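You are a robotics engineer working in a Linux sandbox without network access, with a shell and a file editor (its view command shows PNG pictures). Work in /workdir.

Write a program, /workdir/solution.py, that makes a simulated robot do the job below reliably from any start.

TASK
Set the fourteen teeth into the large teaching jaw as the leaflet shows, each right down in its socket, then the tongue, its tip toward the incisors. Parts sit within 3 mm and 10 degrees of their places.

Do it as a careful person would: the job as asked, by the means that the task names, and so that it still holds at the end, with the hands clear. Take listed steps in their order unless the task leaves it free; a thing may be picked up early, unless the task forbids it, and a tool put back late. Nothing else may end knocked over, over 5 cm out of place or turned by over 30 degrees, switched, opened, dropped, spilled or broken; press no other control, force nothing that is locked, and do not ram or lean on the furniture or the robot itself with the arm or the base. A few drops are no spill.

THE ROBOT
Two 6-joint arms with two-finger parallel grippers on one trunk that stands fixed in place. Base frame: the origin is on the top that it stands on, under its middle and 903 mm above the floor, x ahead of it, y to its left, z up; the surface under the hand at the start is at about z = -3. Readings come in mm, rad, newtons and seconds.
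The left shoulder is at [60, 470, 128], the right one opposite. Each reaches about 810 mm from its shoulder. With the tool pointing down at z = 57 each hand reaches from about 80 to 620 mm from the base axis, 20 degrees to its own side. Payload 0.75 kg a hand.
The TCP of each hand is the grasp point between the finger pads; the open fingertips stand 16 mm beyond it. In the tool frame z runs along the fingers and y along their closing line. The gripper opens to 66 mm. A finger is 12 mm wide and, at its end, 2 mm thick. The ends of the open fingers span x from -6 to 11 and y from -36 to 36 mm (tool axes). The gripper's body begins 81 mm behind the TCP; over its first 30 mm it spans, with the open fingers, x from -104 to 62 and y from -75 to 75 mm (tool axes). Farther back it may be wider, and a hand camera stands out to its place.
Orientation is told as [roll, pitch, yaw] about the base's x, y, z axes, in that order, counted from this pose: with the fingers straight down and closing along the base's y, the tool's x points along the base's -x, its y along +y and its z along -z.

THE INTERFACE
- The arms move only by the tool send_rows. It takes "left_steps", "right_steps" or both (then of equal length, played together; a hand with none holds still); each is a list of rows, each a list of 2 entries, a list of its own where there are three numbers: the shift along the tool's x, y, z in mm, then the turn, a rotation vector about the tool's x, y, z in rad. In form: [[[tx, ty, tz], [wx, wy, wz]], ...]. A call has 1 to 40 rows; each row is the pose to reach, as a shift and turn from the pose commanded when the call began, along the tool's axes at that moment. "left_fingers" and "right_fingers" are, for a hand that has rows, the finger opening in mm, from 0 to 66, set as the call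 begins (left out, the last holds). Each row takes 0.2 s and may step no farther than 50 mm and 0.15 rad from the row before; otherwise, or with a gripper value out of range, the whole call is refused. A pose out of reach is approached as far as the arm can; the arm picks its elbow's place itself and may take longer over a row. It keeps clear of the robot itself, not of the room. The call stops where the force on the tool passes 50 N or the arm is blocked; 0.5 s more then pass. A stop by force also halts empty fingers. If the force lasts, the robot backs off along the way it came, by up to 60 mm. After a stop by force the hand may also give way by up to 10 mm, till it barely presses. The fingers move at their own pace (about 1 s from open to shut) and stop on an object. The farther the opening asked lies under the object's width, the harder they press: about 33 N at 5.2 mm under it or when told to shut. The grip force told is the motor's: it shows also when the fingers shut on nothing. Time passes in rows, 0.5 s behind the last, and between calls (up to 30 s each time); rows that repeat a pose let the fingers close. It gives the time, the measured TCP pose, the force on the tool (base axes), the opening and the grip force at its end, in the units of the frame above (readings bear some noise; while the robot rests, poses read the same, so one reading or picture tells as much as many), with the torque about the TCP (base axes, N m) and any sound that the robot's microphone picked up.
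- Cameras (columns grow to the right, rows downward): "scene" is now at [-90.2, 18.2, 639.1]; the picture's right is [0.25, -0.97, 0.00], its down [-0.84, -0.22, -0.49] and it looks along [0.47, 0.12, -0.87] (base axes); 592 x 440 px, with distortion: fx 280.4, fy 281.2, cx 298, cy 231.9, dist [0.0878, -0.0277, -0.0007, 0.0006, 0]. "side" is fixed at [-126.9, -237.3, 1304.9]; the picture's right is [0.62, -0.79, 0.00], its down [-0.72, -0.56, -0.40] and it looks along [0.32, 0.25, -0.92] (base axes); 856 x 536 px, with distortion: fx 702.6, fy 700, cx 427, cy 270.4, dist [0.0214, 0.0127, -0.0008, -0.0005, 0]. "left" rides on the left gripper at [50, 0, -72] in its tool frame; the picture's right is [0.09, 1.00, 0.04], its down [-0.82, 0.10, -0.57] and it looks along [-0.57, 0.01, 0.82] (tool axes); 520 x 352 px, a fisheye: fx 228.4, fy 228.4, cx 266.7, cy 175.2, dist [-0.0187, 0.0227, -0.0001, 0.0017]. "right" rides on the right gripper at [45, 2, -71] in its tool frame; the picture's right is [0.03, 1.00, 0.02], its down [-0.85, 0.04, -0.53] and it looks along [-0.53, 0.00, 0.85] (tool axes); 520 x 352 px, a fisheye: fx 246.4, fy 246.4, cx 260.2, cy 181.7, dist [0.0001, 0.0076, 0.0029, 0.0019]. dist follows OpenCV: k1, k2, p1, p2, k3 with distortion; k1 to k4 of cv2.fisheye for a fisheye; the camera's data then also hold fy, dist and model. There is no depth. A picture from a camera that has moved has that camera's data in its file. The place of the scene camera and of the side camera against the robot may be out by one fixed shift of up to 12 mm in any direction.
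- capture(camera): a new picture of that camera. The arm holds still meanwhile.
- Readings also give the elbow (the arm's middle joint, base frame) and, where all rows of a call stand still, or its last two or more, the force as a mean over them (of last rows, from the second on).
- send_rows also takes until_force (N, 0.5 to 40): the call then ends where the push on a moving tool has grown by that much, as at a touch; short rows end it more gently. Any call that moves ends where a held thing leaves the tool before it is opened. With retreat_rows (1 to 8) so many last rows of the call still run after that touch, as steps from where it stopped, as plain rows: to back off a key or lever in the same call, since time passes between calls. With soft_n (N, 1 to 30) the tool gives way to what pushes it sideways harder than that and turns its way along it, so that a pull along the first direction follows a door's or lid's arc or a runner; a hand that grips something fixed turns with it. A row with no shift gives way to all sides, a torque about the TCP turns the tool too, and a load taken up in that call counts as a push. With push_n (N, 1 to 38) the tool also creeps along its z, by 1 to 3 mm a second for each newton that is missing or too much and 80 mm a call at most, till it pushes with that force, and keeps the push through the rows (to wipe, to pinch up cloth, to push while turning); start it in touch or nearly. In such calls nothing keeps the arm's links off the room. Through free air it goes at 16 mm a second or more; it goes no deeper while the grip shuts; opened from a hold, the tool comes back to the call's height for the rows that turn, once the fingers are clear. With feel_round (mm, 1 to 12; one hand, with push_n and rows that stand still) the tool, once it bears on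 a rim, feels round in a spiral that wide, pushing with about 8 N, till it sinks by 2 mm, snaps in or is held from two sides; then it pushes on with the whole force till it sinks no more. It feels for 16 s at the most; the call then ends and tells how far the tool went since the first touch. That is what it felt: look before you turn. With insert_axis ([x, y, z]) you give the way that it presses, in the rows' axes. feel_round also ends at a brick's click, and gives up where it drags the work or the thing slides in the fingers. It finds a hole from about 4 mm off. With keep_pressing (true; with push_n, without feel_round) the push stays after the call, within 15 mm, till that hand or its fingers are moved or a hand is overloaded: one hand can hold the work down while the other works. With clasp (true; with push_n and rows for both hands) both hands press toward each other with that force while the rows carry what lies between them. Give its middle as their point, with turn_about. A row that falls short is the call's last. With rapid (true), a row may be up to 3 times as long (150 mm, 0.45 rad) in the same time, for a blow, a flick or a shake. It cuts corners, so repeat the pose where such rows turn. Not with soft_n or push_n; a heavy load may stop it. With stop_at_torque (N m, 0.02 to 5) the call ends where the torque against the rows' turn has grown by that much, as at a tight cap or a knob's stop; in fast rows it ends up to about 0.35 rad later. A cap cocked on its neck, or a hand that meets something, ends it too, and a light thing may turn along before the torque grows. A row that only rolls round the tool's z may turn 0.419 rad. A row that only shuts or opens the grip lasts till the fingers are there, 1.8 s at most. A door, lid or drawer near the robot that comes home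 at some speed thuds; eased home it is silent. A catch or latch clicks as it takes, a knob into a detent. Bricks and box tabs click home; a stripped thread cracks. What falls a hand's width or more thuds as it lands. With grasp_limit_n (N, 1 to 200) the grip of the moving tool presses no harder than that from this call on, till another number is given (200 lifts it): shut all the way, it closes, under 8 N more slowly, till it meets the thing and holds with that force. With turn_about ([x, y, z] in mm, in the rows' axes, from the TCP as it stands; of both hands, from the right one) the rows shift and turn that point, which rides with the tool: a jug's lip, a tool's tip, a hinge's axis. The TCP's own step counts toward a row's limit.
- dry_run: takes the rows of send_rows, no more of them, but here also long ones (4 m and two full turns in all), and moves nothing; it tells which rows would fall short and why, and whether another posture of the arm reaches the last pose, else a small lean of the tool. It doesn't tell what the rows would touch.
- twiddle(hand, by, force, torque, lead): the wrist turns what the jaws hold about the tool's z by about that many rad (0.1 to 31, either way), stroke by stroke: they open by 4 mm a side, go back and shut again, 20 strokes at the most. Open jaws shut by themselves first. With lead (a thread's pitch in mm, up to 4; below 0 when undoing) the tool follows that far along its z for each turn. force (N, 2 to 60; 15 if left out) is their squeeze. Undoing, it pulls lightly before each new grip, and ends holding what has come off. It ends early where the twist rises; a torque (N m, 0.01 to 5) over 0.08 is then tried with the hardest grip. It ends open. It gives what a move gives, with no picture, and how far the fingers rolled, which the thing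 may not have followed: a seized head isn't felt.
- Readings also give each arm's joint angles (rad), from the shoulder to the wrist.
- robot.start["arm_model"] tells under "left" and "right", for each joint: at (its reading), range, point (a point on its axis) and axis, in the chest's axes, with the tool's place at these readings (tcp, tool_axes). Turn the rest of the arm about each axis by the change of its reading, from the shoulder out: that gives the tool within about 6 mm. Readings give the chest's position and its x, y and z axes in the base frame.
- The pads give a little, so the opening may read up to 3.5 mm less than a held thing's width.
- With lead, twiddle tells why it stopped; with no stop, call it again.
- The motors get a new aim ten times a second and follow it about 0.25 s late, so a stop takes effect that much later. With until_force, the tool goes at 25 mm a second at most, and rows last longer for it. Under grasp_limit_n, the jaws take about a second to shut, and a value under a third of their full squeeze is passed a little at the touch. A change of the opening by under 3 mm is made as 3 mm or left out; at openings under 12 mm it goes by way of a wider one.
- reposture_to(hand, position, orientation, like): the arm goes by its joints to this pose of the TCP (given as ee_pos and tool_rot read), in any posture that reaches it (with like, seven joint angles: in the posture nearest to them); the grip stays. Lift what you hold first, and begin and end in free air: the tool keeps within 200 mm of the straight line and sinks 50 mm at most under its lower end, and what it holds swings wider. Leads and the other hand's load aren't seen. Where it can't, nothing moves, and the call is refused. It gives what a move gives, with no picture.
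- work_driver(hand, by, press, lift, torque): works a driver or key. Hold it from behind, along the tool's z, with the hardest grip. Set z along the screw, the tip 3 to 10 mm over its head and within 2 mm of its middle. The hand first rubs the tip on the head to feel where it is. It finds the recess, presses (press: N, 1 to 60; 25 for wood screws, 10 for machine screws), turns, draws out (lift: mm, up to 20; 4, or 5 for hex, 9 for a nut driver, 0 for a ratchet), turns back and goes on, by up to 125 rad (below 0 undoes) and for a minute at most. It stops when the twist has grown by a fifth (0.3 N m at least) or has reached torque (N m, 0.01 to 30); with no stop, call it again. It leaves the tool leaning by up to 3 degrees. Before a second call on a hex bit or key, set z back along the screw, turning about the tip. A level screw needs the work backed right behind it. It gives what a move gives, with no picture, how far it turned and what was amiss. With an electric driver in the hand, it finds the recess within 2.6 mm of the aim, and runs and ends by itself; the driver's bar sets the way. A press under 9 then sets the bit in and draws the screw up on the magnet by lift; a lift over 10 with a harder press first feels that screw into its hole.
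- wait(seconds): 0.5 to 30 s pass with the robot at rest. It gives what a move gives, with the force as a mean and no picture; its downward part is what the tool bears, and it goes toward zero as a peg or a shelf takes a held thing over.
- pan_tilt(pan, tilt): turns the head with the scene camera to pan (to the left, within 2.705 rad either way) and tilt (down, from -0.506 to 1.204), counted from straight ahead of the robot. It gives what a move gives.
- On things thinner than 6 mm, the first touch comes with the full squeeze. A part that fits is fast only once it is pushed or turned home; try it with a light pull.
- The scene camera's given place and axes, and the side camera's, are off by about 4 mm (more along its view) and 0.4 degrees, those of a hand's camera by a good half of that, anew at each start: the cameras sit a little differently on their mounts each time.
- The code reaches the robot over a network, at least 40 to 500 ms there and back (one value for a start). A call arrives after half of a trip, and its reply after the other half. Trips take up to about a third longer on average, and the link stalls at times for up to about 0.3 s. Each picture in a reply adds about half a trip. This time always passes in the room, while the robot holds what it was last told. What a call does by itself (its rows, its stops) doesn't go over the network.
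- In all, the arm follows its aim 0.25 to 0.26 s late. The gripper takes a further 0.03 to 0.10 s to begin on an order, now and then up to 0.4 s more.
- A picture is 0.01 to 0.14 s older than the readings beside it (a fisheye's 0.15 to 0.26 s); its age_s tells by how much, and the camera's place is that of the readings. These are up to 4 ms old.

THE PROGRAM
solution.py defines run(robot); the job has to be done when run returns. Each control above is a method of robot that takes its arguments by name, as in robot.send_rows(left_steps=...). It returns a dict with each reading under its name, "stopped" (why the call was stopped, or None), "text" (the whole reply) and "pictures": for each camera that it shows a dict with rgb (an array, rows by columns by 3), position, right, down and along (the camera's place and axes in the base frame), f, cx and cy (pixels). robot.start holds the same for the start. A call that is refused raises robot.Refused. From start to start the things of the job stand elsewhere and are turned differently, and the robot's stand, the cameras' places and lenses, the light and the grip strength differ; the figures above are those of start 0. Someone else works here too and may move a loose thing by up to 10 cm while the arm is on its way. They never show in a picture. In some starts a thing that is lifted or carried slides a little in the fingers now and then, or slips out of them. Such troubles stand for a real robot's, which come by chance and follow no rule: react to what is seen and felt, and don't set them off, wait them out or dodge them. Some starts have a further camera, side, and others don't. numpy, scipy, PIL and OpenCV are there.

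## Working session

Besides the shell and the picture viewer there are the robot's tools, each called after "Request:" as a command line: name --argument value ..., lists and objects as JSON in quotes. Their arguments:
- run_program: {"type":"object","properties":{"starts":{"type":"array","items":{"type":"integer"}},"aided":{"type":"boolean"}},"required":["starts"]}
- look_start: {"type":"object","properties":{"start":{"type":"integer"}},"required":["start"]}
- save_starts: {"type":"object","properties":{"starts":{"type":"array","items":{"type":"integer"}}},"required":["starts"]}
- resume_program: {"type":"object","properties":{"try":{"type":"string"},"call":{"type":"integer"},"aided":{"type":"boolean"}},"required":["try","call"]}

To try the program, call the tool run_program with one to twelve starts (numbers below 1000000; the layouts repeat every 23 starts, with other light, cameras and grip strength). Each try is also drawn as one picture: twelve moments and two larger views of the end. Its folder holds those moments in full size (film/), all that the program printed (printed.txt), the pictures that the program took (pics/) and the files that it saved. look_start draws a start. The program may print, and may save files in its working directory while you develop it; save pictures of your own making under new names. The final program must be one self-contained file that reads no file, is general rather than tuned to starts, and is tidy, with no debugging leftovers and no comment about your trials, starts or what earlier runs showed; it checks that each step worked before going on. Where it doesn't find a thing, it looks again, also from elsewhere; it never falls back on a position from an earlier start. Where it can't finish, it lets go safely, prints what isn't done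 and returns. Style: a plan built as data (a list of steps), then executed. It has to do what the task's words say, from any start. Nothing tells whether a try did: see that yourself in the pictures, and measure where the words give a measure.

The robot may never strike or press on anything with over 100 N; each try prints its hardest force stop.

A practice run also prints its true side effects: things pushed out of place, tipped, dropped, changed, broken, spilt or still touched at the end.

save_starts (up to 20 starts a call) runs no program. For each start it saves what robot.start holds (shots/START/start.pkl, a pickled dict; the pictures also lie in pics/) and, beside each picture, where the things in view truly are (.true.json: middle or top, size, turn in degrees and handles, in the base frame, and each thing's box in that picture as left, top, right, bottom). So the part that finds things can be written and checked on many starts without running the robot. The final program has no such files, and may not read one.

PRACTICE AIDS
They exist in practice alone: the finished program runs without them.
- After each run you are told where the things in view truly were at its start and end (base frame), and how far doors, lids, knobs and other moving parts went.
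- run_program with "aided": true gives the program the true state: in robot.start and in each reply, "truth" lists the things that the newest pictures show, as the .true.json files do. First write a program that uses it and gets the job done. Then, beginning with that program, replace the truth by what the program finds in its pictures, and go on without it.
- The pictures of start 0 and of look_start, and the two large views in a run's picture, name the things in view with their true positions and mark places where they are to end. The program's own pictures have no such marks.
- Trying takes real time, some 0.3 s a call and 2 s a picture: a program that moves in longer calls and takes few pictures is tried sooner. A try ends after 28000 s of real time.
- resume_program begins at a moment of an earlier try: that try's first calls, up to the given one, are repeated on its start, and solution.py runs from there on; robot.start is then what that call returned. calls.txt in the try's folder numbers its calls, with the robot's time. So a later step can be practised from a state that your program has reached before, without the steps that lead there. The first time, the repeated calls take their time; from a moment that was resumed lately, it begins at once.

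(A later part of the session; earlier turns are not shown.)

Request:
run_program --starts '[15,12,11,19,5,18,10,21,4,2,8,14]' --aided true

```text
start 15: the program ran to its end; ended at 1074 s after 505 calls; force stops 0; side effects: none; picture: runs/017_start15/film.png
truly, at the start (base frame, mm): large incisor middle [271.0, 68.0, 31.0], turned 40.0 degrees; large incisor middle [316.0, -263.0, 30.0], turned 171.0 degrees; large canine middle [337.0, 164.0, 32.0], turned -177.0 degrees; large premolar middle [398.0, -394.0, 20.0], turned -82.0 degrees; large premolar middle [498.0, 116.0, 20.0], turned -73.0 degrees; large molar middle [325.0, -302.0, 25.0], turned 174.0 degrees; large molar middle [209.0, -72.0, 17.0], turned 69.0 degrees; large incisor middle [299.0, -363.0, 27.0], turned 178.0 degrees; large incisor middle [381.0, 125.0, 27.0], turned -73.0 degrees; large canine middle [263.0, -262.0, 35.0], turned 131.0 degrees; large premolar middle [216.0, 97.0, 20.0], turned 148.0 degrees; large premolar middle [202.0, -234.0, -1.0], turned -26.0 degrees; large molar middle [452.0, 63.0, 30.0], turned 108.0 degrees; large molar middle [316.0, 111.0, 25.0], turned 157.0 degrees; model tongue middle [470.0, -357.0, 21.0], turned 78.0 degrees; rumpled scrub top middle [365.0, 383.0, 35.0], its own corners (two of the hem, then the upper outer ends) [[371.0, 289.0, -5.0], [346.0, 394.0, -7.0], [492.0, 299.0, 4.0], [303.0, 315.0, -7.0]], the middle of its top edge [400.0, 492.0, -4.0], 12% lying open
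truly, at the end (base frame, mm): large incisor middle [306.0, -89.0, 54.0], turned -97.0 degrees; large incisor middle [310.0, -123.0, 54.0], turned -62.0 degrees; large canine middle [323.0, -57.0, 52.0], turned 46.0 degrees; large premolar middle [337.0, -154.0, 51.0], turned 146.0 degrees; large premolar middle [359.0, -35.0, 51.0], turned 21.0 degrees; large molar middle [413.0, -180.0, 52.0], turned 171.0 degrees; large molar middle [381.0, -173.0, 52.0], turned -15.0 degrees; large incisor middle [306.0, -106.0, 54.0], turned -84.0 degrees; large incisor middle [311.0, -73.0, 54.0], turned -117.0 degrees; large canine middle [321.0, -139.0, 52.0], turned -49.0 degrees; large premolar middle [340.0, -43.0, 51.0], turned -149.0 degrees; large premolar middle [355.0, -164.0, 51.0], turned 151.0 degrees; large molar middle [417.0, -22.0, 52.0], turned -178.0 degrees; large molar middle [385.0, -27.0, 52.0], turned -167.0 degrees; model tongue middle [402.0, -100.0, 39.0], turned 178.0 degrees; rumpled scrub top middle [365.0, 383.0, 35.0], its own corners (two of the hem, then the upper outer ends) [[371.0, 289.0, -5.0], [346.0, 394.0, -7.0], [492.0, 299.0, 4.0], [303.0, 315.0, -7.0]], the middle of its top edge [400.0, 492.0, -4.0], 12% lying open
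real 1305 cpu 80

start 12: the program ran to its end; ended at 2266 s after 916 calls; force stops 0; side effects: none; picture: runs/017_start12/film.png
truly, at the start (base frame, mm): large incisor middle [257.0, 142.0, 31.0], turned -23.0 degrees; large incisor middle [277.0, -177.0, 31.0], turned -9.0 degrees; large canine middle [320.0, 238.0, 39.0], turned 65.0 degrees; large premolar middle [302.0, -319.0, 10.0], turned 172.0 degrees; large premolar middle [377.0, 158.0, 34.0], turned 69.0 degrees; large molar middle [351.0, -207.0, 28.0], turned 71.0 degrees; large molar middle [361.0, 313.0, 21.0], turned 115.0 degrees; large incisor middle [290.0, -221.0, 31.0], turned 0.0 degrees; large incisor middle [380.0, 236.0, 34.0], turned 54.0 degrees; large canine middle [222.0, -163.0, 36.0], turned -79.0 degrees; large premolar middle [485.0, 245.0, 24.0], turned 115.0 degrees; large premolar middle [396.0, -304.0, 24.0], turned 36.0 degrees; large molar middle [421.0, 196.0, 28.0], turned -47.0 degrees; large molar middle [284.0, 117.0, 28.0], turned 11.0 degrees; model tongue middle [427.0, -216.0, 28.0], turned -89.0 degrees; large teaching jaw middle [350.0, -6.0, 32.0], turned -92.0 degrees
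truly, at the end (base frame, mm): large incisor middle [290.0, -13.0, 58.0], turned 96.0 degrees; large incisor middle [291.0, 4.0, 58.0], turned 81.0 degrees; large canine middle [307.0, 37.0, 56.0], turned 45.0 degrees; large premolar middle [344.0, 59.0, 55.0], turned -156.0 degrees; large premolar middle [325.0, 49.0, 55.0], turned 31.0 degrees; large molar middle [365.0, -80.0, 56.0], turned 165.0 degrees; large molar middle [401.0, 71.0, 56.0], turned -175.0 degrees; large incisor middle [295.0, -30.0, 58.0], turned -66.0 degrees; large incisor middle [296.0, 21.0, 58.0], turned -117.0 degrees; large canine middle [305.0, -46.0, 56.0], turned -47.0 degrees; large premolar middle [321.0, -60.0, 55.0], turned 144.0 degrees; large premolar middle [340.0, -70.0, 55.0], turned 157.0 degrees; large molar middle [370.0, 67.0, 56.0], turned 12.0 degrees; large molar middle [396.0, -87.0, 56.0], turned 171.0 degrees; model tongue middle [386.0, -7.0, 42.0], turned 178.0 degrees; rumpled scrub top middle [352.0, 476.0, 39.0], its own corners (two of the hem, then the upper outer ends) [[357.0, 382.0, -1.0], [333.0, 487.0, -3.0], [478.0, 392.0, 7.0], [290.0, 409.0, -3.0]], the middle of its top edge [387.0, 585.0, 0.0], 12% lying open
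real 2523 cpu 266

start 11: the program ran to its end; ended at 1203 s after 614 calls; force stops 0; side effects: none; picture: runs/017_start11/film.png
truly, at the start (base frame, mm): large incisor middle [239.0, 146.0, 29.0], turned -70.0 degrees; large incisor middle [307.0, -191.0, 29.0], turned -80.0 degrees; large canine middle [273.0, 238.0, 35.0], turned 48.0 degrees; large premolar middle [500.0, -275.0, 30.0], turned 72.0 degrees; large premolar middle [493.0, 68.0, 13.0], turned 89.0 degrees; large molar middle [359.0, -187.0, 27.0], turned 35.0 degrees; large molar middle [466.0, 259.0, 20.0], turned 174.0 degrees; large incisor middle [322.0, -265.0, 29.0], turned 19.0 degrees; large incisor middle [329.0, 216.0, 29.0], turned -146.0 degrees; large canine middle [279.0, -204.0, 38.0], turned -10.0 degrees; large premolar middle [218.0, 49.0, 30.0], turned 165.0 degrees; large premolar middle [246.0, -304.0, 22.0], turned -67.0 degrees; large molar middle [376.0, 123.0, 27.0], turned 25.0 degrees; large molar middle [364.0, 173.0, 27.0], turned -177.0 degrees; model tongue middle [467.0, -223.0, 26.0], turned -83.0 degrees; large teaching jaw middle [356.0, -25.0, 30.0], turned -83.0 degrees
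truly, at the end (base frame, mm): large incisor middle [295.0, -24.0, 57.0], turned 90.0 degrees; large incisor middle [305.0, -57.0, 57.0], turned 124.0 degrees; large canine middle [307.0, 11.0, 55.0], turned 55.0 degrees; large premolar middle [356.0, -91.0, 54.0], turned -16.0 degrees; large premolar middle [340.0, 39.0, 54.0], turned 31.0 degrees; large molar middle [383.0, -96.0, 55.0], turned -6.0 degrees; large molar middle [364.0, 51.0, 55.0], turned -159.0 degrees; large incisor middle [297.0, -41.0, 57.0], turned 102.0 degrees; large incisor middle [298.0, -7.0, 57.0], turned -107.0 degrees; large canine middle [317.0, -72.0, 55.0], turned -40.0 degrees; large premolar middle [321.0, 27.0, 54.0], turned -138.0 degrees; large premolar middle [336.0, -84.0, 54.0], turned 151.0 degrees; large molar middle [395.0, 61.0, 55.0], turned 14.0 degrees; large molar middle [415.0, -98.0, 55.0], turned 1.0 degrees; model tongue middle [392.0, -20.0, 41.0], turned -172.0 degrees; rumpled scrub top middle [282.0, 451.0, 37.0], its own corners (two of the hem, then the upper outer ends) [[302.0, 359.0, -3.0], [262.0, 459.0, -5.0], [420.0, 388.0, 6.0], [231.0, 375.0, -5.0]], the middle of its top edge [300.0, 565.0, -1.0], 12% lying open
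real 1516 cpu 103

start 19: the program ran to its end; ended at 1061 s after 538 calls; force stops 0; side effects: none; picture: runs/017_start19/film.png
truly, at the start (base frame, mm): large incisor middle [217.0, 221.0, 34.0], turned 157.0 degrees; large incisor middle [320.0, -111.0, 34.0], turned -133.0 degrees; large canine middle [277.0, 283.0, 42.0], turned 94.0 degrees; large premolar middle [434.0, -230.0, 34.0], turned -31.0 degrees; large premolar middle [451.0, 218.0, 27.0], turned -114.0 degrees; large molar middle [484.0, 87.0, 14.0], turned -83.0 degrees; large molar middle [251.0, 238.0, 31.0], turned 48.0 degrees; large incisor middle [321.0, -211.0, 37.0], turned -9.0 degrees; large incisor middle [338.0, 289.0, 37.0], turned -41.0 degrees; large canine middle [258.0, -138.0, 42.0], turned -95.0 degrees; large premolar middle [168.0, 249.0, 27.0], turned -178.0 degrees; large premolar middle [271.0, -241.0, 34.0], turned -178.0 degrees; large molar middle [368.0, 262.0, 31.0], turned 90.0 degrees; large molar middle [313.0, 232.0, 31.0], turned 16.0 degrees; model tongue middle [447.0, -162.0, 30.0], turned -84.0 degrees; large teaching jaw middle [341.0, 40.0, 35.0], turned -84.0 degrees
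truly, at the end (base frame, mm): large incisor middle [282.0, 60.0, 61.0], turned -110.0 degrees; large incisor middle [281.0, 25.0, 61.0], turned 105.0 degrees; large canine middle [291.0, 77.0, 60.0], turned 55.0 degrees; large premolar middle [339.0, -26.0, 59.0], turned -18.0 degrees; large premolar middle [325.0, 105.0, 59.0], turned 27.0 degrees; large molar middle [399.0, -35.0, 60.0], turned 0.0 degrees; large molar middle [350.0, 117.0, 60.0], turned -160.0 degrees; large incisor middle [288.0, 9.0, 61.0], turned -53.0 degrees; large incisor middle [279.0, 42.0, 61.0], turned 88.0 degrees; large canine middle [300.0, -6.0, 60.0], turned -41.0 degrees; large premolar middle [306.0, 93.0, 59.0], turned -141.0 degrees; large premolar middle [319.0, -18.0, 59.0], turned 154.0 degrees; large molar middle [366.0, -33.0, 60.0], turned 172.0 degrees; large molar middle [382.0, 126.0, 60.0], turned -167.0 degrees; model tongue middle [378.0, 44.0, 46.0], turned -174.0 degrees; rumpled scrub top middle [280.0, 515.0, 40.0], its own corners (two of the hem, then the upper outer ends) [[297.0, 425.0, 0.0], [257.0, 526.0, -1.0], [417.0, 455.0, 10.0], [226.0, 441.0, -1.0]], the middle of its top edge [298.0, 632.0, 2.0], 12% lying open
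real 1327 cpu 84

start 5: the program ran to its end; ended at 1341 s after 622 calls; force stops 0; side effects: none; picture: runs/017_start5/film.png
truly, at the start (base frame, mm): large incisor middle [244.0, 127.0, 35.0], turned 47.0 degrees; large incisor middle [324.0, -209.0, 35.0], turned 172.0 degrees; large canine middle [309.0, 192.0, 37.0], turned 78.0 degrees; large premolar middle [224.0, -314.0, 24.0], turned -52.0 degrees; large premolar middle [300.0, 88.0, 32.0], turned -41.0 degrees; large molar middle [379.0, -205.0, 32.0], turned -88.0 degrees; large molar middle [489.0, 219.0, 7.0], turned -178.0 degrees; large incisor middle [331.0, -261.0, 31.0], turned 118.0 degrees; large incisor middle [365.0, 199.0, 31.0], turned -121.0 degrees; large canine middle [278.0, -190.0, 37.0], turned 69.0 degrees; large premolar middle [285.0, 263.0, 24.0], turned 93.0 degrees; large premolar middle [208.0, -200.0, 24.0], turned 120.0 degrees; large molar middle [431.0, 140.0, 32.0], turned 94.0 degrees; large molar middle [276.0, 151.0, 29.0], turned 22.0 degrees; model tongue middle [459.0, -243.0, 28.0], turned -86.0 degrees; large teaching jaw middle [358.0, -36.0, 32.0], turned -86.0 degrees
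truly, at the end (base frame, mm): large incisor middle [303.0, -66.0, 59.0], turned 120.0 degrees; large incisor middle [296.0, -49.0, 59.0], turned -78.0 degrees; large canine middle [309.0, 3.0, 58.0], turned 52.0 degrees; large premolar middle [353.0, -104.0, 57.0], turned -19.0 degrees; large premolar middle [325.0, 18.0, 57.0], turned -143.0 degrees; large molar middle [381.0, -111.0, 58.0], turned 172.0 degrees; large molar middle [414.0, -114.0, 58.0], turned 178.0 degrees; large incisor middle [295.0, -32.0, 59.0], turned 86.0 degrees; large incisor middle [299.0, -14.0, 59.0], turned 69.0 degrees; large canine middle [315.0, -82.0, 58.0], turned 141.0 degrees; large premolar middle [344.0, 30.0, 57.0], turned -153.0 degrees; large premolar middle [334.0, -94.0, 57.0], turned 151.0 degrees; large molar middle [402.0, 49.0, 58.0], turned -169.0 degrees; large molar middle [370.0, 40.0, 58.0], turned -162.0 degrees; model tongue middle [395.0, -33.0, 43.0], turned -176.0 degrees; rumpled scrub top middle [310.0, 444.0, 39.0], its own corners (two of the hem, then the upper outer ends) [[325.0, 351.0, -2.0], [290.0, 453.0, -3.0], [444.0, 373.0, 7.0], [255.0, 371.0, -4.0]], the middle of its top edge [334.0, 556.0, 0.0], 12% lying open
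real 1623 cpu 100

start 18: the program ran to its end; ended at 1260 s after 599 calls; force stops 0; side effects: none; picture: runs/017_start18/film.png
truly, at the start (base frame, mm): large incisor middle [272.0, 133.0, 33.0], turned -29.0 degrees; large incisor middle [339.0, -161.0, 33.0], turned 153.0 degrees; large canine middle [300.0, 244.0, 38.0], turned 87.0 degrees; large premolar middle [241.0, -231.0, 26.0], turned 40.0 degrees; large premolar middle [415.0, 197.0, 34.0], turned 9.0 degrees; large molar middle [389.0, -183.0, 34.0], turned 85.0 degrees; large molar middle [493.0, 297.0, 23.0], turned -66.0 degrees; large incisor middle [339.0, -245.0, 33.0], turned 26.0 degrees; large incisor middle [383.0, 237.0, 36.0], turned -102.0 degrees; large canine middle [278.0, -169.0, 38.0], turned -80.0 degrees; large premolar middle [278.0, 307.0, 6.0], turned 162.0 degrees; large premolar middle [222.0, 33.0, 26.0], turned 82.0 degrees; large molar middle [376.0, 130.0, 31.0], turned 105.0 degrees; large molar middle [311.0, 205.0, 31.0], turned -5.0 degrees; model tongue middle [468.0, -223.0, 30.0], turned -87.0 degrees; large teaching jaw middle [372.0, -14.0, 34.0], turned -87.0 degrees
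truly, at the end (base frame, mm): large incisor middle [316.0, -43.0, 61.0], turned -61.0 degrees; large incisor middle [310.0, -8.0, 61.0], turned -95.0 degrees; large canine middle [325.0, 26.0, 59.0], turned -130.0 degrees; large premolar middle [346.0, -72.0, 59.0], turned 150.0 degrees; large premolar middle [341.0, 41.0, 59.0], turned -144.0 degrees; large molar middle [393.0, -89.0, 59.0], turned -10.0 degrees; large molar middle [386.0, 62.0, 59.0], turned 16.0 degrees; large incisor middle [311.0, -26.0, 61.0], turned 100.0 degrees; large incisor middle [314.0, 9.0, 61.0], turned -114.0 degrees; large canine middle [329.0, -58.0, 59.0], turned -45.0 degrees; large premolar middle [360.0, 52.0, 59.0], turned 26.0 degrees; large premolar middle [366.0, -82.0, 59.0], turned -19.0 degrees; large molar middle [418.0, 70.0, 59.0], turned -169.0 degrees; large molar middle [426.0, -93.0, 59.0], turned -3.0 degrees; model tongue middle [409.0, -12.0, 45.0], turned -177.0 degrees; rumpled scrub top middle [335.0, 467.0, 40.0], its own corners (two of the hem, then the upper outer ends) [[348.0, 373.0, 1.0], [316.0, 476.0, -1.0], [468.0, 393.0, 8.0], [279.0, 395.0, -2.0]], the middle of its top edge [362.0, 578.0, 2.0], 12% lying open
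real 1506 cpu 107

start 10: the program ran to its end; ended at 919 s after 446 calls; force stops 0; side effects: none; picture: runs/017_start10/film.png
truly, at the start (base frame, mm): large incisor middle [196.0, 202.0, 31.0], turned 25.0 degrees; large incisor middle [272.0, -159.0, 34.0], turned -145.0 degrees; large canine middle [263.0, 241.0, 36.0], turned -164.0 degrees; large premolar middle [158.0, -276.0, 23.0], turned 175.0 degrees; large premolar middle [308.0, 173.0, 31.0], turned 115.0 degrees; large molar middle [336.0, -186.0, 28.0], turned 170.0 degrees; large molar middle [156.0, 26.0, 21.0], turned -106.0 degrees; large incisor middle [275.0, -239.0, 33.0], turned -88.0 degrees; large incisor middle [327.0, 282.0, 31.0], turned -57.0 degrees; large canine middle [217.0, -161.0, 39.0], turned -67.0 degrees; large premolar middle [291.0, 303.0, 31.0], turned -23.0 degrees; large premolar middle [158.0, -29.0, 23.0], turned -154.0 degrees; large molar middle [347.0, 207.0, 28.0], turned 49.0 degrees; large molar middle [248.0, 140.0, 28.0], turned 105.0 degrees; model tongue middle [406.0, -198.0, 27.0], turned -88.0 degrees; large teaching jaw middle [312.0, 13.0, 32.0], turned -88.0 degrees
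truly, at the end (base frame, mm): large incisor middle [257.0, -15.0, 58.0], turned 118.0 degrees; large incisor middle [251.0, 2.0, 58.0], turned -75.0 degrees; large canine middle [265.0, 54.0, 57.0], turned 50.0 degrees; large premolar middle [306.0, -54.0, 56.0], turned 159.0 degrees; large premolar middle [282.0, 68.0, 56.0], turned -145.0 degrees; large molar middle [366.0, -67.0, 57.0], turned -4.0 degrees; large molar middle [333.0, -62.0, 57.0], turned -11.0 degrees; large incisor middle [255.0, 37.0, 58.0], turned -114.0 degrees; large incisor middle [250.0, 20.0, 58.0], turned 79.0 degrees; large canine middle [268.0, -31.0, 57.0], turned -49.0 degrees; large premolar middle [301.0, 80.0, 56.0], turned -154.0 degrees; large premolar middle [286.0, -44.0, 56.0], turned 149.0 degrees; large molar middle [327.0, 90.0, 57.0], turned -164.0 degrees; large molar middle [359.0, 97.0, 57.0], turned -172.0 degrees; model tongue middle [349.0, 15.0, 43.0], turned -178.0 degrees; rumpled scrub top middle [282.0, 494.0, 38.0], its own corners (two of the hem, then the upper outer ends) [[293.0, 400.0, -2.0], [262.0, 504.0, -4.0], [414.0, 418.0, 6.0], [225.0, 423.0, -5.0]], the middle of its top edge [310.0, 606.0, -1.0], 12% lying open
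real 1161 cpu 75

start 21: the program ran to its end; ended at 1325 s after 608 calls; force stops 0; side effects: none; picture: runs/017_start21/film.png
truly, at the start (base frame, mm): large incisor middle [255.0, 163.0, 36.0], turned 74.0 degrees; large incisor middle [290.0, -159.0, 38.0], turned -178.0 degrees; large canine middle [294.0, 256.0, 44.0], turned -46.0 degrees; large premolar middle [295.0, -276.0, 36.0], turned -162.0 degrees; large premolar middle [367.0, 213.0, 36.0], turned -165.0 degrees; large molar middle [340.0, -213.0, 33.0], turned 121.0 degrees; large molar middle [398.0, 299.0, 33.0], turned 138.0 degrees; large incisor middle [285.0, -258.0, 36.0], turned 107.0 degrees; large incisor middle [357.0, 275.0, 36.0], turned 79.0 degrees; large canine middle [258.0, -153.0, 41.0], turned 105.0 degrees; large premolar middle [180.0, 154.0, 28.0], turned -10.0 degrees; large premolar middle [190.0, -115.0, 28.0], turned 94.0 degrees; large molar middle [417.0, 178.0, 38.0], turned -105.0 degrees; large molar middle [311.0, 214.0, 33.0], turned -20.0 degrees; model tongue middle [420.0, -201.0, 32.0], turned -90.0 degrees; large teaching jaw middle [334.0, 9.0, 37.0], turned -90.0 degrees
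truly, at the end (base frame, mm): large incisor middle [274.0, 18.0, 63.0], turned -96.0 degrees; large incisor middle [274.0, 0.0, 63.0], turned 99.0 degrees; large canine middle [289.0, 51.0, 61.0], turned -131.0 degrees; large premolar middle [326.0, -57.0, 61.0], turned 156.0 degrees; large premolar middle [306.0, 65.0, 61.0], turned -146.0 degrees; large molar middle [384.0, -71.0, 61.0], turned 176.0 degrees; large molar middle [384.0, 90.0, 61.0], turned 7.0 degrees; large incisor middle [278.0, -17.0, 63.0], turned -64.0 degrees; large incisor middle [279.0, 35.0, 63.0], turned 64.0 degrees; large canine middle [290.0, -32.0, 61.0], turned 133.0 degrees; large premolar middle [325.0, 76.0, 61.0], turned -155.0 degrees; large premolar middle [306.0, -46.0, 61.0], turned 147.0 degrees; large molar middle [351.0, 84.0, 61.0], turned -163.0 degrees; large molar middle [352.0, -66.0, 61.0], turned 167.0 degrees; model tongue middle [371.0, 9.0, 47.0], turned -180.0 degrees; rumpled scrub top middle [318.0, 491.0, 43.0], its own corners (two of the hem, then the upper outer ends) [[327.0, 397.0, 3.0], [299.0, 501.0, 1.0], [447.0, 411.0, 12.0], [259.0, 421.0, 1.0]], the middle of its top edge [349.0, 602.0, 4.0], 12% lying open
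real 1585 cpu 128

start 4: the program ran to its end; ended at 1430 s after 591 calls; force stops 0; side effects: none; picture: runs/017_start4/film.png
truly, at the start (base frame, mm): large incisor middle [238.0, 144.0, 35.0], turned 177.0 degrees; large incisor middle [337.0, -217.0, 35.0], turned 60.0 degrees; large canine middle [282.0, 191.0, 40.0], turned -70.0 degrees; large premolar middle [208.0, -202.0, 27.0], turned -15.0 degrees; large premolar middle [372.0, 173.0, 35.0], turned -35.0 degrees; large molar middle [478.0, -5.0, 32.0], turned -8.0 degrees; large molar middle [457.0, 223.0, 32.0], turned -165.0 degrees; large incisor middle [335.0, -288.0, 35.0], turned -111.0 degrees; large incisor middle [358.0, 217.0, 38.0], turned 92.0 degrees; large canine middle [258.0, -208.0, 40.0], turned -161.0 degrees; large premolar middle [361.0, 261.0, 35.0], turned -48.0 degrees; large premolar middle [433.0, -344.0, 35.0], turned 56.0 degrees; large molar middle [415.0, 185.0, 32.0], turned 33.0 degrees; large molar middle [300.0, 129.0, 35.0], turned -95.0 degrees; model tongue middle [459.0, -261.0, 31.0], turned -86.0 degrees; large teaching jaw middle [353.0, -45.0, 36.0], turned -86.0 degrees
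truly, at the end (base frame, mm): large incisor middle [292.0, -22.0, 63.0], turned 69.0 degrees; large incisor middle [290.0, -59.0, 63.0], turned -77.0 degrees; large canine middle [302.0, -4.0, 62.0], turned -129.0 degrees; large premolar middle [327.0, -106.0, 61.0], turned -30.0 degrees; large premolar middle [339.0, 24.0, 61.0], turned 28.0 degrees; large molar middle [411.0, -126.0, 62.0], turned -4.0 degrees; large molar middle [366.0, 35.0, 62.0], turned -162.0 degrees; large incisor middle [296.0, -76.0, 63.0], turned -59.0 degrees; large incisor middle [288.0, -40.0, 63.0], turned -94.0 degrees; large canine middle [309.0, -92.0, 62.0], turned -43.0 degrees; large premolar middle [349.0, -115.0, 61.0], turned 161.0 degrees; large premolar middle [319.0, 12.0, 61.0], turned 37.0 degrees; large molar middle [377.0, -123.0, 62.0], turned -10.0 degrees; large molar middle [400.0, 44.0, 62.0], turned 12.0 degrees; model tongue middle [392.0, -42.0, 47.0], turned -176.0 degrees; rumpled scrub top middle [305.0, 435.0, 40.0], its own corners (two of the hem, then the upper outer ends) [[320.0, 341.0, 0.0], [286.0, 444.0, -2.0], [440.0, 363.0, 9.0], [251.0, 361.0, -2.0]], the middle of its top edge [329.0, 547.0, 1.0], 12% lying open
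real 1617 cpu 106

start 2: the program ran to its end; ended at 952 s after 484 calls; force stops 0; side effects: none; picture: runs/017_start2/film.png
truly, at the start (base frame, mm): large incisor middle [238.0, 228.0, 31.0], turned 54.0 degrees; large incisor middle [301.0, -127.0, 34.0], turned 107.0 degrees; large canine middle [297.0, 287.0, 40.0], turned 132.0 degrees; large premolar middle [448.0, -253.0, 24.0], turned -158.0 degrees; large premolar middle [284.0, 249.0, 32.0], turned -91.0 degrees; large molar middle [355.0, -125.0, 32.0], turned 99.0 degrees; large molar middle [232.0, 338.0, 22.0], turned 156.0 degrees; large incisor middle [289.0, -186.0, 31.0], turned -39.0 degrees; large incisor middle [364.0, 269.0, 31.0], turned 56.0 degrees; large canine middle [247.0, -128.0, 40.0], turned -32.0 degrees; large premolar middle [456.0, 362.0, 24.0], turned 101.0 degrees; large premolar middle [323.0, -231.0, 32.0], turned 127.0 degrees; large molar middle [453.0, 260.0, 29.0], turned -51.0 degrees; large molar middle [473.0, 7.0, 22.0], turned -88.0 degrees; model tongue middle [448.0, -117.0, 25.0], turned 56.0 degrees; large teaching jaw middle [342.0, 42.0, 32.0], turned -88.0 degrees
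truly, at the end (base frame, mm): large incisor middle [286.0, 66.0, 59.0], turned -115.0 degrees; large incisor middle [282.0, 31.0, 59.0], turned 99.0 degrees; large canine middle [296.0, 83.0, 57.0], turned 49.0 degrees; large premolar middle [335.0, -24.0, 56.0], turned 158.0 degrees; large premolar middle [331.0, 108.0, 56.0], turned 25.0 degrees; large molar middle [360.0, -32.0, 57.0], turned -13.0 degrees; large molar middle [389.0, 123.0, 57.0], turned 8.0 degrees; large incisor middle [287.0, 14.0, 59.0], turned 117.0 degrees; large incisor middle [281.0, 49.0, 59.0], turned 83.0 degrees; large canine middle [298.0, -1.0, 57.0], turned 132.0 degrees; large premolar middle [312.0, 97.0, 56.0], turned -141.0 degrees; large premolar middle [315.0, -14.0, 56.0], turned -32.0 degrees; large molar middle [357.0, 116.0, 57.0], turned 15.0 degrees; large molar middle [393.0, -37.0, 57.0], turned 174.0 degrees; model tongue middle [378.0, 43.0, 43.0], turned -179.0 degrees; rumpled scrub top middle [316.0, 523.0, 39.0], its own corners (two of the hem, then the upper outer ends) [[326.0, 429.0, -1.0], [297.0, 533.0, -3.0], [447.0, 446.0, 8.0], [258.0, 452.0, -3.0]], the middle of its top edge [345.0, 634.0, 1.0], 12% lying open
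real 1242 cpu 79

start 8: the program ran to its end; ended at 1356 s after 598 calls; force stops 0; side effects: none; picture: runs/017_start8/film.png
truly, at the start (base frame, mm): large incisor middle [239.0, 92.0, 38.0], turned -101.0 degrees; large incisor middle [309.0, -246.0, 38.0], turned -77.0 degrees; large canine middle [290.0, 149.0, 40.0], turned -48.0 degrees; large premolar middle [501.0, -351.0, 28.0], turned -77.0 degrees; large premolar middle [371.0, 153.0, 35.0], turned -21.0 degrees; large molar middle [364.0, -244.0, 35.0], turned 2.0 degrees; large molar middle [294.0, 249.0, 25.0], turned -95.0 degrees; large incisor middle [313.0, -350.0, 35.0], turned -22.0 degrees; large incisor middle [343.0, 176.0, 35.0], turned 7.0 degrees; large canine middle [275.0, -236.0, 40.0], turned 42.0 degrees; large premolar middle [481.0, 167.0, 28.0], turned -89.0 degrees; large premolar middle [211.0, -204.0, 28.0], turned -135.0 degrees; large molar middle [496.0, -43.0, 10.0], turned 90.0 degrees; large molar middle [315.0, 65.0, 32.0], turned 29.0 degrees; model tongue middle [443.0, -285.0, 32.0], turned -88.0 degrees; large teaching jaw middle [348.0, -74.0, 36.0], turned -88.0 degrees
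truly, at the end (base frame, mm): large incisor middle [290.0, -49.0, 63.0], turned -112.0 degrees; large incisor middle [287.0, -85.0, 63.0], turned -81.0 degrees; large canine middle [301.0, -33.0, 61.0], turned -130.0 degrees; large premolar middle [322.0, -131.0, 60.0], turned -31.0 degrees; large premolar middle [342.0, -141.0, 60.0], turned -21.0 degrees; large molar middle [369.0, -148.0, 61.0], turned -10.0 degrees; large molar middle [363.0, 3.0, 61.0], turned 16.0 degrees; large incisor middle [286.0, -67.0, 63.0], turned 84.0 degrees; large incisor middle [293.0, -102.0, 63.0], turned -62.0 degrees; large canine middle [304.0, -118.0, 61.0], turned 135.0 degrees; large premolar middle [336.0, -7.0, 60.0], turned 25.0 degrees; large premolar middle [317.0, -18.0, 60.0], turned -145.0 degrees; large molar middle [395.0, 10.0, 61.0], turned -171.0 degrees; large molar middle [402.0, -153.0, 61.0], turned -3.0 degrees; model tongue middle [385.0, -72.0, 47.0], turned -177.0 degrees; rumpled scrub top middle [314.0, 407.0, 42.0], its own corners (two of the hem, then the upper outer ends) [[327.0, 313.0, 2.0], [295.0, 417.0, 0.0], [447.0, 332.0, 10.0], [258.0, 335.0, 0.0]], the middle of its top edge [342.0, 519.0, 3.0], 12% lying open
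real 1643 cpu 95

start 14: the program ran to its end; ended at 1804 s after 948 calls; force stops 0; side effects: none; picture: runs/017_start14/film.png
truly, at the start (base frame, mm): large incisor middle [253.0, 117.0, 36.0], turned 36.0 degrees; large incisor middle [315.0, -215.0, 36.0], turned 99.0 degrees; large canine middle [321.0, 221.0, 45.0], turned -102.0 degrees; large premolar middle [215.0, -231.0, 8.0], turned 164.0 degrees; large premolar middle [387.0, 143.0, 40.0], turned -100.0 degrees; large molar middle [388.0, -199.0, 37.0], turned -81.0 degrees; large molar middle [257.0, 291.0, 13.0], turned -161.0 degrees; large incisor middle [336.0, -282.0, 39.0], turned -88.0 degrees; large incisor middle [390.0, 206.0, 36.0], turned 162.0 degrees; large canine middle [284.0, -223.0, 42.0], turned 96.0 degrees; large premolar middle [198.0, 250.0, 29.0], turned 30.0 degrees; large premolar middle [227.0, -78.0, 29.0], turned -90.0 degrees; large molar middle [456.0, 178.0, 34.0], turned 116.0 degrees; large molar middle [326.0, 170.0, 34.0], turned 32.0 degrees; model tongue middle [467.0, -240.0, 33.0], turned -88.0 degrees; large teaching jaw middle [371.0, -29.0, 37.0], turned -88.0 degrees
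truly, at the end (base frame, mm): large incisor middle [316.0, -58.0, 64.0], turned 119.0 degrees; large incisor middle [310.0, -40.0, 64.0], turned 102.0 degrees; large canine middle [324.0, 12.0, 63.0], turned -126.0 degrees; large premolar middle [365.0, -97.0, 62.0], turned -25.0 degrees; large premolar middle [341.0, 26.0, 62.0], turned -144.0 degrees; large molar middle [392.0, -104.0, 63.0], turned 168.0 degrees; large molar middle [425.0, -109.0, 63.0], turned 176.0 degrees; large incisor middle [309.0, -22.0, 64.0], turned -97.0 degrees; large incisor middle [314.0, -5.0, 64.0], turned -113.0 degrees; large canine middle [327.0, -74.0, 63.0], turned 134.0 degrees; large premolar middle [359.0, 38.0, 62.0], turned 27.0 degrees; large premolar middle [345.0, -87.0, 62.0], turned -31.0 degrees; large molar middle [386.0, 48.0, 63.0], turned -163.0 degrees; large molar middle [418.0, 55.0, 63.0], turned 9.0 degrees; model tongue middle [409.0, -27.0, 49.0], turned -177.0 degrees; rumpled scrub top middle [337.0, 452.0, 44.0], its own corners (two of the hem, then the upper outer ends) [[349.0, 358.0, 3.0], [318.0, 462.0, 2.0], [469.0, 377.0, 12.0], [280.0, 380.0, 1.0]], the middle of its top edge [364.0, 564.0, 5.0], 12% lying open
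Could not yet set the molars
real 2000 cpu 180
```

```bash
cd /workdir && export OMP_NUM_THREADS=1 && python3 dev/brief.py runs/017_start12 runs/017_start14
```

```text
##### runs/017_start12 22 moves

     41 stock v16 n15 pre(340 -40 13 t67 m0.77)
119 mol(-125 -72 40 t0 m0.81) left y-40 >seat 81,50 7.03 c.96/67 c.93/70 w-0.2/1.01 t.60 t.26 143 hitch I.74 t.65 t.29 161 hitch I.80 t.29 173 hitch 174 replanned c.85/133~2.40 p[1.4 -0.4 -1.4|-0 -1 0] 9.20 L[-2.4 0.3 0.2|2 -0 2]
215 pre(-170 23 49 t1 m0.74) left y10 >seat -56,-28 2.60 c.80/50 c.76/70 w0.3/1.36 t.60 t.62 c.50/75
289 pre(340 -40 13 t67 m0.77) right x60 >holder 250,-101 16.58 c.86/94 c.71/113~3.44 w0.4/1.31 I.76[-1.9 -0.2 3.9|-0 5 -0] t.64~1.31 t.63 c.74/94
322 pre(250 -101 48 t1 m0.63) right y20 >seat -66,-8 3.62 c.90/59 c.85/70 w0.3/0.87 t.00 t.83 c.87/48
377 can(-250 -39 56 t1 m0.77) left y10 >seat -42,-45 4.04 c.81/42 c.87/71 w0.4/1.16 t.87 t.83 403 hitch I.81 408 replanned t.80 t.88 c.85/82
427 can(-250 -38 55 t1 m0.88) left y-0 >seat -42,-45 4.09 c.85/38 c.78/63 w0.0/1.31 t.82 t.91 c.51/41~1.73
450 inc(-149 -100 43 t0 m0.74) left x10 >seat 9,-61 3.10 c.76/48 c.82/72 w-0.2/0.75 t.74 e[0.6 -1.5 -3.7] t.74 c.42/44
477 inc(-250 23 47 t0 m0.67) left y-0 >seat -26,-56 3.51 c.76/33 c.74/54 w0.2/1.52 t.82 t.82 c.83/24~3.69 501 FAILED weak:mol0.47/82~0.32 
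     511 stock v4 n14  
     547 stock v20 n14  
     579 stock v34 n15 
609 inc(179 -70 44 t1 m0.76) right y-0 >seat -9,-61 3.61 c.89/45 c.77/71 w0.2/1.08 t.87 t.85 c.83/26~3.02 p[-0.9 -0.7 0.3|-0 0 -0] 12.40 L[0.2 0.3 -3.0|-5 -1 0]
637 inc(-9 -62 69 t5 m0.85) left rough45 >table -269,-190 7.69 c.00/0 c.00/0 w1.6/1.13 c.87/143~2.95
656 inc(-224 -191 0 t80 m0) left y70 >holder -170,-101 14.83 c.86/84 c.81/107 w0.2/1.17 I.86[-2.3 0.1 0.2|1 3 -1] 675 jaw moved? 0.36 0.39 51 t.82~2.20 675 hitch 680 jaw 0.68 [-0.3 0.2 0.0|0 0 0] I.81 689 jaw moved? 0.31 0.36 52 t.85~2.43 689 hitch 694 jaw 0.66 [-0.4 0.2 0.0|0 0 0] I.84 703 jaw moved? 0.33 0.36 53 t.82~2.34 703 hitch 708 jaw 0.70 [-0.2 0.1 0.0|0 0 0] 708 replanned c.89/150~2.65 p[-0.9 -0.7 0.3|-0 0 -0] 12.40 L[-1.8 -0.4 -1.9|-0 -0 -1]
718 inc(-232 -181 -0 t82 m0) left y50 >holder -250,23 15.81 c.91/78 c.92/104 w0.2/0.93 I.86 t.78~1.60 t.72 c.66/95~1.79 p[-2.7 -0.1 -1.0|0 1 0] 5.00 L[-0.3 0.6 -1.7|-1 -0 -1]
748 inc(-250 24 45 t1 m0.72) left y-0 >seat -9,-61 3.53 c.73/35 c.88/54 w-0.2/1.16 t.71 t.78 c.83/22~3.74 771 FAILED 
     781 stock v4 n14  
     817 stock v20 n14  
     849 stock v34 n15  weak:pre0.48/51~0.55 weak:can0.47/45~0.20 weak:pre0.49/70~0.07 
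     863 stock v6 n15 
863 ton(212 85 31 t0 m0.79) right y10 >seat -0,38 3.12 c.90/61 c.88/66 w0.0/2.13 t.79~2.90 880 hitch I.70 t.80 t.85 c.79/131
##### runs/017_start14 39 moves

     41 stock v16 n15 pre(191 -180 2 t80 m0.75) mol(-337 -100 8 t75 m0.73)
66 mol(-202 93 41 t0 m0.81) left y10 >seat -75,17 2.68 c.97/71 c.79/82 w0.4/0.51 t.78 e[0.5 -0.7 3.6] t.73 c.89/105
541 pre(-170 23 48 t1 m0.81) left y10 >seat -56,-28 2.68 c.95/55 c.87/71 w0.3/0.73 t.74~2.80 556 hitch I.84[-0.2 -0.0 4.7|0 -1 -1] t.84 t.87 c.90/80
753 inc(-150 -111 44 t1 m0.78) left y10 >seat 26,-56 3.99 c.93/46 c.79/81 w0.2/1.23 t.84 t.88 c.88/21 
     793 stock v6 n15 mol(-169 -191 8 t75 m0.00)
869 mol(170 10 43 t1 m0.68) right y10 >seat 81,50 2.62 c.94/61 c.82/69 w-0.1/1.13 t.68 e[0.4 0.2 -4.0] t.66 c.63/103 weak:mol0.48/65~0.86
```

```bash
cd /workdir && export OMP_NUM_THREADS=1 && python3 dev/brief.py runs/017_start{15,11,19,5,18,10,21,4,2,8}
```

```text
##### runs/017_start15 16 moves

     41 stock v16 n15 pre(143 -181 2 t80 m0.74)
114 mol(-170 85 46 t0 m0.84) left y30 >seat -81,50 3.72 c.58/66~1.73 c.50/77 w0.9/1.38 t.55 t.45~1.22 133 hitch I.75[-1.4 -0.1 2.5|1 1 1] t.68 t.56 c.61/87
208 pre(143 -181 2 t80 m0.74) right y50 >seat 66,-8 6.71 c.76/83 c.73/106 w0.2/0.92 I.63 I.66 t.47 t.56 c.92/23
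239 pre(-226 132 38 t1 m0.70) left y50 >seat -66,-8 8.20 c.79/93~1.74 c.69/107~1.82 w0.1/1.61 t.49 t.41 c.84/15
295 can(-271 -36 52 t0 m0.79) right x40 >holder 170,-101 11.06 c.87/69 c.84/87 w-0.7/2.07 I.83[2.0 0.0 -2.1|-1 -1 1] t.71 t.88 c.89/87
332 can(170 -101 55 t0 m0.88) right y-0 >seat -42,-45 3.45 c.95/33 c.94/53 w-0.1/1.13 t.87 t.00 c.96/33
379 inc(170 -45 47 t1 m0.79) right y-0 >seat 26,-56 3.48 c.87/30 c.88/45 w0.0/0.45 t.87~1.38 t.00 c.95/26
402 inc(-170 -101 48 t0 m0.74) right y-10 >seat -9,-61 3.97 c.93/24 c.78/42 w0.2/0.81 t.80 t.00 c.87/37
##### runs/017_start11 18 moves

     41 stock v16 n15 pre(-76 163 16 t64 m0.64)
41 mol(-273 148 32 t0 m0.76) left y10 >seat -75,17 2.66 c.94/71~3.09 c.79/81 w0.1/0.99 t.81 t.75 c.84/104
366 can(170 -101 55 t0 m0.71) right y-0 >seat 42,-45 3.59 c.66/41 c.63/66 w1.1/0.51 t.83 t.85 386 hitch I.80 t.84 t.86 402 hitch I.81 t.83 t.86 417 hitch 418 replanned t.87 t.87 428 hitch 429 replanned t.87 t.87 438 hitch 439 replanned t.87 t.88 c.92/63
530 inc(-188 -96 43 t0 m0.67) left y-0 >seat -9,-61 3.92 c.89/42 c.51/69 w-0.0/0.72 t.86 e[-1.0 -1.3 -5.0] t.82 c.94/29 weak:mol0.50/62~0.81
##### runs/017_start19 18 moves

     41 stock v16 n15 mol(-32 161 12 t67 m0.69)
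41 mol(-195 -7 41 t0 m0.84) left y10 >seat -81,50 2.66 c.95/71 c.86/77 w0.0/1.23 t.68~2.06 t.74 c.76/106
66 mol(-207 -69 41 t0 m0.82) left y10 >seat -75,17 2.60 c.95/64 c.76/74 w-0.0/0.39 t.64~1.97 t.87 c.79/78
91 mol(-220 51 41 t1 m0.81) left y20 >seat 75,17 3.35 c.90/76 c.75/93 w-0.0/0.98 t.37~2.35 103 hitch I.79[2.5 -0.1 3.1|4 -3 -2] 108 replanned t.83 t.82 c.92/114
496 ton(211 85 31 t1 m0.83) right y20 >seat 0,38 3.81 c.90/58 c.78/66 w-0.3/1.69 t.80~2.03 e[1.0 0.7 -3.1] t.83 c.82/128
##### runs/017_start5 20 moves

     41 stock v16 n15 mol(-243 163 7 t76 m0.69)
118 mol(-243 163 7 t76 m0.69) left y70 >holder -170,-38 20.99 c.81/106 c.79/108 w0.1/0.34 I.77 t.25 138 hitch I.77 t.27 148 hitch I.76 t.00 t.00 c.76/90~1.67
282 pre(267 -152 38 t1 m0.72) right y10 >seat 66,-8 2.88 c.83/58 c.92/81 w-0.1/0.55 t.74~2.34 295 hitch I.79 t.73 t.92 c.70/42
344 can(148 -90 52 t0 m0.80) right y-0 >seat 42,-45 3.48 c.96/42 c.83/75 w-0.0/1.56 t.89~1.83 t.89 c.92/57
397 inc(170 -45 47 t1 m0.76) right x10 >seat 9,-61 3.07 c.86/38 c.87/60 w-0.1/1.31 t.67 t.76 c.67/46~2.64 p[-0.1 0.0 -0.8|-0 -0 -0] 10.40 L[0.1 -0.9 -2.5|6 1 -0]
496 inc(9 -63 69 t6 m0.76) left rough45 >table -269,-190 8.03 c.77/18 c.00/0 w1.1/1.18 c.91/155~3.04
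545 inc(-170 -102 46 t1 m0.91) left y10 >seat 9,-61 3.62 c.86/37 c.90/68 w0.1/0.96 t.72 t.85 c.72/28~1.90 p[0.0 0.4 1.4|-0 0 -0] 12.00 L[0.4 0.7 -1.7|-3 1 1]
582 ton(213 86 31 t1 m0.81) right y10 >seat 0,38 2.80 c.85/67 c.82/63 w-0.5/1.05 t.80~1.34 e[1.7 0.7 -5.5] t.84 c.82/140 weak:mol0.49/68~0.17
##### runs/017_start18 21 moves

     41 stock v16 n15 pre(-340 -72 3 t82 m0.71)
93 mol(-143 12 40 t0 m0.82) left y10 >seat -81,50 2.77 c.88/70 c.75/80 w0.0/0.89 t.59~1.84 t.70 c.77/98
119 mol(-222 -50 41 t1 m0.77) right x50 >holder 170,9 12.93 c.00/92 123 FAILED 
     133 stock v4 n15 mol(-187 -74 14 t77 m0.68)
254 pre(-209 53 46 t1 m0.79) left y10 >seat -56,-28 2.72 c.93/62 c.86/84 w-0.1/0.99 t.75~2.39 268 hitch I.84 t.74~2.09 t.89 c.91/82
336 pre(45 -188 3 t80 m0) left x50 >holder -250,-101 11.43 c.77/89 c.72/109 w0.2/1.31 I.79 t.60 t.69 363 jaw moved? 0.60 0.42 50 c.85/106~2.12 p[2.4 -1.3 0.8|-1 -1 -0] 17.00 L[1.9 -1.0 0.1|1 2 -0] 370 jaw 0.82 [-0.2 0.3 0.0|0 0 0]
370 pre(-249 -99 48 t2 m0.69) left y10 >seat -67,-8 2.84 c.91/47 c.92/60 w0.1/1.12 t.76 e[-0.4 1.6 -3.5] t.90 c.82/41
##### runs/017_start10 15 moves
##### runs/017_start21 19 moves

     41 stock v16 n14  
     77 stock v32 n15 inc(270 -52 44 t1 m0.68)
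77 mol(225 4 41 t0 m0.79) right y-0 >seat 75,17 2.65 c.00/70 81 FAILED 
     90 stock v4 n15 mol(199 -103 16 t76 m0.69)
184 mol(187 -196 6 t76 m0) right y-50 >seat 81,50 10.78 c.77/78~1.94 c.85/64~2.03 w0.2/0.37 I.81 t.80 t.81 c.77/99
370 can(164 -78 52 t0 m0.80) right y10 >seat 42,-45 5.03 c.87/52 c.76/86 w-0.1/0.82 t.91 t.90 390 hitch I.81 t.89 t.89 406 hitch I.83 411 replanned t.96 t.94 c.87/87
567 ton(212 86 30 t1 m0.72) right y20 >seat 0,38 3.07 c.82/57 c.81/63 w-0.3/1.13 t.77 e[0.7 1.4 -3.1] t.82 c.77/128
##### runs/017_start4 23 moves
91 mol(-30 122 40 t1 m0.77) right x30 >seat 81,50 3.76 c.70/90~5.01 c.57/125 w-0.1/3.57 t.54 t.58 c.69/101
146 mol(-170 -38 44 t1 m0.75) right y30 >seat 75,17 3.21 c.41/61~4.15 150 FAILED 
     160 stock v4 n15 
160 mol(-170 -38 44 t0 m0.83) right y30 >seat 75,17 3.40 c.39/61~4.31 164 FAILED 
     174 stock v4 n15 
174 mol(-170 -38 44 t0 m0.86) right y30 >seat 75,17 3.79 c.38/62~4.04 178 FAILED 
     188 stock v4 n15 
188 mol(-170 -38 44 t0 m0.85) right y30 >seat 75,17 4.22 c.41/61~4.40 192 FAILED 
     202 stock v4 n15 
202 mol(-170 -38 44 t0 m0.83) right y30 >seat 75,17 6.42 c.36/61~4.26 206 FAILED 
     216 stock v4 n15 
216 mol(-170 -38 44 t0 m0.84) right y30 >seat 75,17 4.30 c.37/61~4.28 220 FAILED 
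     230 stock v4 n15 
359 pre(-250 -101 48 t0 m0.77) right y40 >seat 66,-8 5.07 c.85/69~2.80 c.67/81~3.48 w0.1/4.29 t.49~1.32 t.64 c.91/30
##### runs/017_start2 16 moves
263 can(170 -101 56 t0 m0.79) right y-0 >seat 42,-45 3.53 c.87/37 c.85/64 w0.4/2.21 t.81 t.89 282 hitch I.79 287 replanned t.92 t.92 c.92/77
439 ton(165 103 27 t1 m0.83) right y10 >seat 0,38 7 c.84/70 c.80/70 w-1.0/1.28 t.77 e[0.0 -0.6 3.4] t.75 c.84/140
##### runs/017_start8 20 moves

     41 stock v16 n15 mol(-24 163 5 t79 m0.70)
114 mol(-24 163 5 t79 m0.70) right rough100 >table 202,-171 21.43 c.77/126 c.79/133 w-0.8/1.22 129 jaw moved? 0.44 0.43 62 129 hitch 135 jaw 0.71 [-0.2 0.0 0.0|0 0 -0] c.78/202~3.10
332 can(158 -79 53 t0 m0.82) right y-0 >seat 42,-45 3.76 c.94/44 c.94/73 w-0.0/1.41 t.85~1.36 t.91 351 hitch I.89 356 replanned t.93 t.90 c.94/74
497 inc(-249 6 44 t0 m0.78) left y20 >seat 25,-56 4.66 c.82/52 c.74/81 w0.1/1.53 t.70 e[0.0 -0.2 -3.1] t.84 c.98/17
537 ton(212 86 31 t1 m0.83) right y10 >seat -0,38 2.68 c.88/70 c.89/70 w-0.4/0.75 546 STOPPED send_rows stopped in row 6 (right hand): the held thing left the tool; the commanded pose is now the measured one 548 FAILED 
     558 stock v4 n15 
```

```bash
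cd /workdir && export OMP_NUM_THREADS=1 && awk '$1>=366 && $1<=450' runs/017_start11/notes.txt; echo; awk '$1>=370 && $1<=422' runs/017_start21/notes.txt; grep -h -A8 "== can" runs/017_start*/notes.txt | grep -E "==|pressed" | grep -A1 "to seat" | grep -v "^--" | paste - - | awk '{print $8,$9,$11,$14,$15,"|",$23,$24,$25,$26,$27,$28,$29}'
```

```text
366 confirm canine 2 0.84 59 0.46
366 left [0.1 -0.4 -0.2|-1 -0 -0]
366 == can(170 -101 55 t0 m0.71) right y tilt -0.00 to seat [42.4 -45.4 20.8|-0 -0 -138] 3.59
369 confirm canine 1 0.66 41 0.82
373 confirm canine 1 0.63 66 0.58
375 closed 0.51 16.00 16.25
380 track 0.83 49 0.48
382 entered [0.2 0.2 28.5|0 -0 -0] 36.70
383 track 0.85 40 0.28
386 pressed [-0.4 -1.0 4.6|-1 -0 -0] 15.00
386 hitch
391 inspect 0.80 [-0.8 -0.1 0.8|1 -0 -0]
396 track 0.84 48 0.48
398 entered [0.6 1.2 29.5|0 0 0] 36.70
399 track 0.86 41 0.38
402 pressed [0.4 -0.5 2.8|-0 -0 -0] 14.80
402 hitch
407 inspect 0.81 [0.1 0.0 -0.6|0 -1 -0]
412 track 0.83 48 0.54
413 entered [1.1 -0.4 29.3|0 0 0] 36.70
414 track 0.86 40 0.38
417 pressed [0.2 -0.7 2.6|-0 -0 -0] 15.20
417 hitch
418 replanned
422 track 0.87 48 0.21
424 entered [-0.4 0.0 30.1|-0 0 0] 36.70
425 track 0.87 43 0.28
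428 pressed [-0.3 -1.0 3.2|-0 0 -0] 12.60
428 hitch
429 replanned
433 track 0.87 48 0.35
434 entered [-0.1 0.3 28.9|-0 -0 -0] 36.70
435 track 0.87 41 0.30
438 pressed [-0.3 -0.5 2.5|-0 -0 -0] 10.50
438 hitch
439 replanned
443 track 0.87 47 0.36
445 entered [0.7 -1.2 29.6|-0 -0 -0] 36.70
446 track 0.88 39 0.28
449 pressed [-0.3 -0.8 2.2|-0 -0 -0] 14.70

370 confirm canine 2 0.80 60 0.73
370 left [0.6 0.0 -0.4|0 -1 1]
370 == can(164 -78 52 t0 m0.80) right y tilt 10.00 to seat [42.4 -45.4 20.8|-0 -0 -138] 5.03
373 confirm canine 1 0.87 52 0.59
376 confirm canine 1 0.76 86 0.18
379 closed 0.82 15.00 16.35
385 track 0.91 56 0.38
386 entered [0.3 0.5 28.6|0 0 0] 36.70
387 track 0.90 47 0.46
390 pressed [0.3 -0.4 3.7|-0 -0 -0] 14.70
390 hitch
395 inspect 0.81 [0.3 -0.1 -0.9|0 -1 1]
400 track 0.89 55 0.26
402 entered [0.4 -1.1 30.0|0 0 0] 36.70
403 track 0.89 45 0.39
406 pressed [-0.0 -0.8 3.0|-0 -0 -0] 12.90
406 hitch
411 inspect 0.83 [0.1 -0.2 -0.6|0 -1 0]
411 replanned
416 track 0.96 54 0.37
419 entered [-0.1 -1.2 7.2|-0 -0 0] 14.00
420 track 0.94 46 0.25
left y -0.00 [-42.4 -45.4 | 0.5 0.8|0 0 -0] 13.60  
right y -0.00 [42.4 -45.4 | -0.1 0.8|-0 0 0] 11.70  
left y -0.00 [-42.4 -45.4 | -0.8 0.8|-0 0 0] 10.50  
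right y -0.00 [42.4 -45.4 | -1.0 4.6|-1 -0 -0] 15.00  
right y -0.00 [42.4 -45.4 | 0.5 0.5|0 -0 0] 12.40  
left y 10.00 [-42.4 -45.4 | 0.3 3.2|0 -0 -0] 10.90  
left y -0.00 [-42.4 -45.4 | -0.0 1.3|0 -0 -0] 8.00  
left y -0.00 [-42.4 -45.4 | 0.9 1.3|0 -0 -0] 13.50  
right y -0.00 [42.4 -45.4 | -0.1 0.7|-0 0 -0] 10.30  
right y -0.00 [42.4 -45.4 | 0.5 1.1|0 0 -0] 14.50  
right y -0.00 [-42.4 -45.4 | 0.1 0.3|-0 0 -0] 13.70  
right y -0.00 [42.3 -45.0 | -0.1 0.8|-0 0 -0] 14.20  
left y -0.00 [-42.6 -45.2 | -0.7 1.0|-0 -0 -0] 14.00  
left y -0.00 [-42.4 -45.4 | -0.8 0.5|-0 0 0] 12.00  
right y -0.00 [42.4 -45.4 | -0.2 0.7|-0 0 0] 13.70  
left y -0.00 [-42.4 -45.4 | 0.5 0.9|0 0 0] 13.30  
right y -0.00 [42.4 -45.4 | -0.3 4.2|-0 -0 0] 14.40  
right y -0.00 [42.4 -45.4 | -0.7 0.8|-0 -0 -0] 12.70  
left y -0.00 [-42.4 -45.4 | 0.2 1.7|-0 -0 -0] 13.80  
right y 10.00 [42.4 -45.4 | -0.4 3.7|-0 -0 -0] 14.70  
right y -0.00 [42.4 -45.4 | 0.5 1.4|0 0 -0] 14.10  
right y -0.00 [42.4 -45.4 | 0.2 0.6|0 -0 -0] 12.80  
left y -0.00 [-42.4 -45.4 | 1.1 0.1|0 -0 0] 10.20  
right y -0.00 [42.4 -45.4 | 0.3 2.1|0 -0 0] 15.60  
left y -0.00 [-42.4 -45.4 | -0.5 2.4|-0 0 0] 14.10  
right y -0.00 [42.2 -45.4 | -0.1 3.3|-0 0 -0] 16.40  
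right y -0.00 [42.2 -45.4 | 0.1 0.6|0 0 0] 14.50  
left y -0.00 [-42.6 -45.4 | 0.2 2.0|0 0 -0] 12.50  
```

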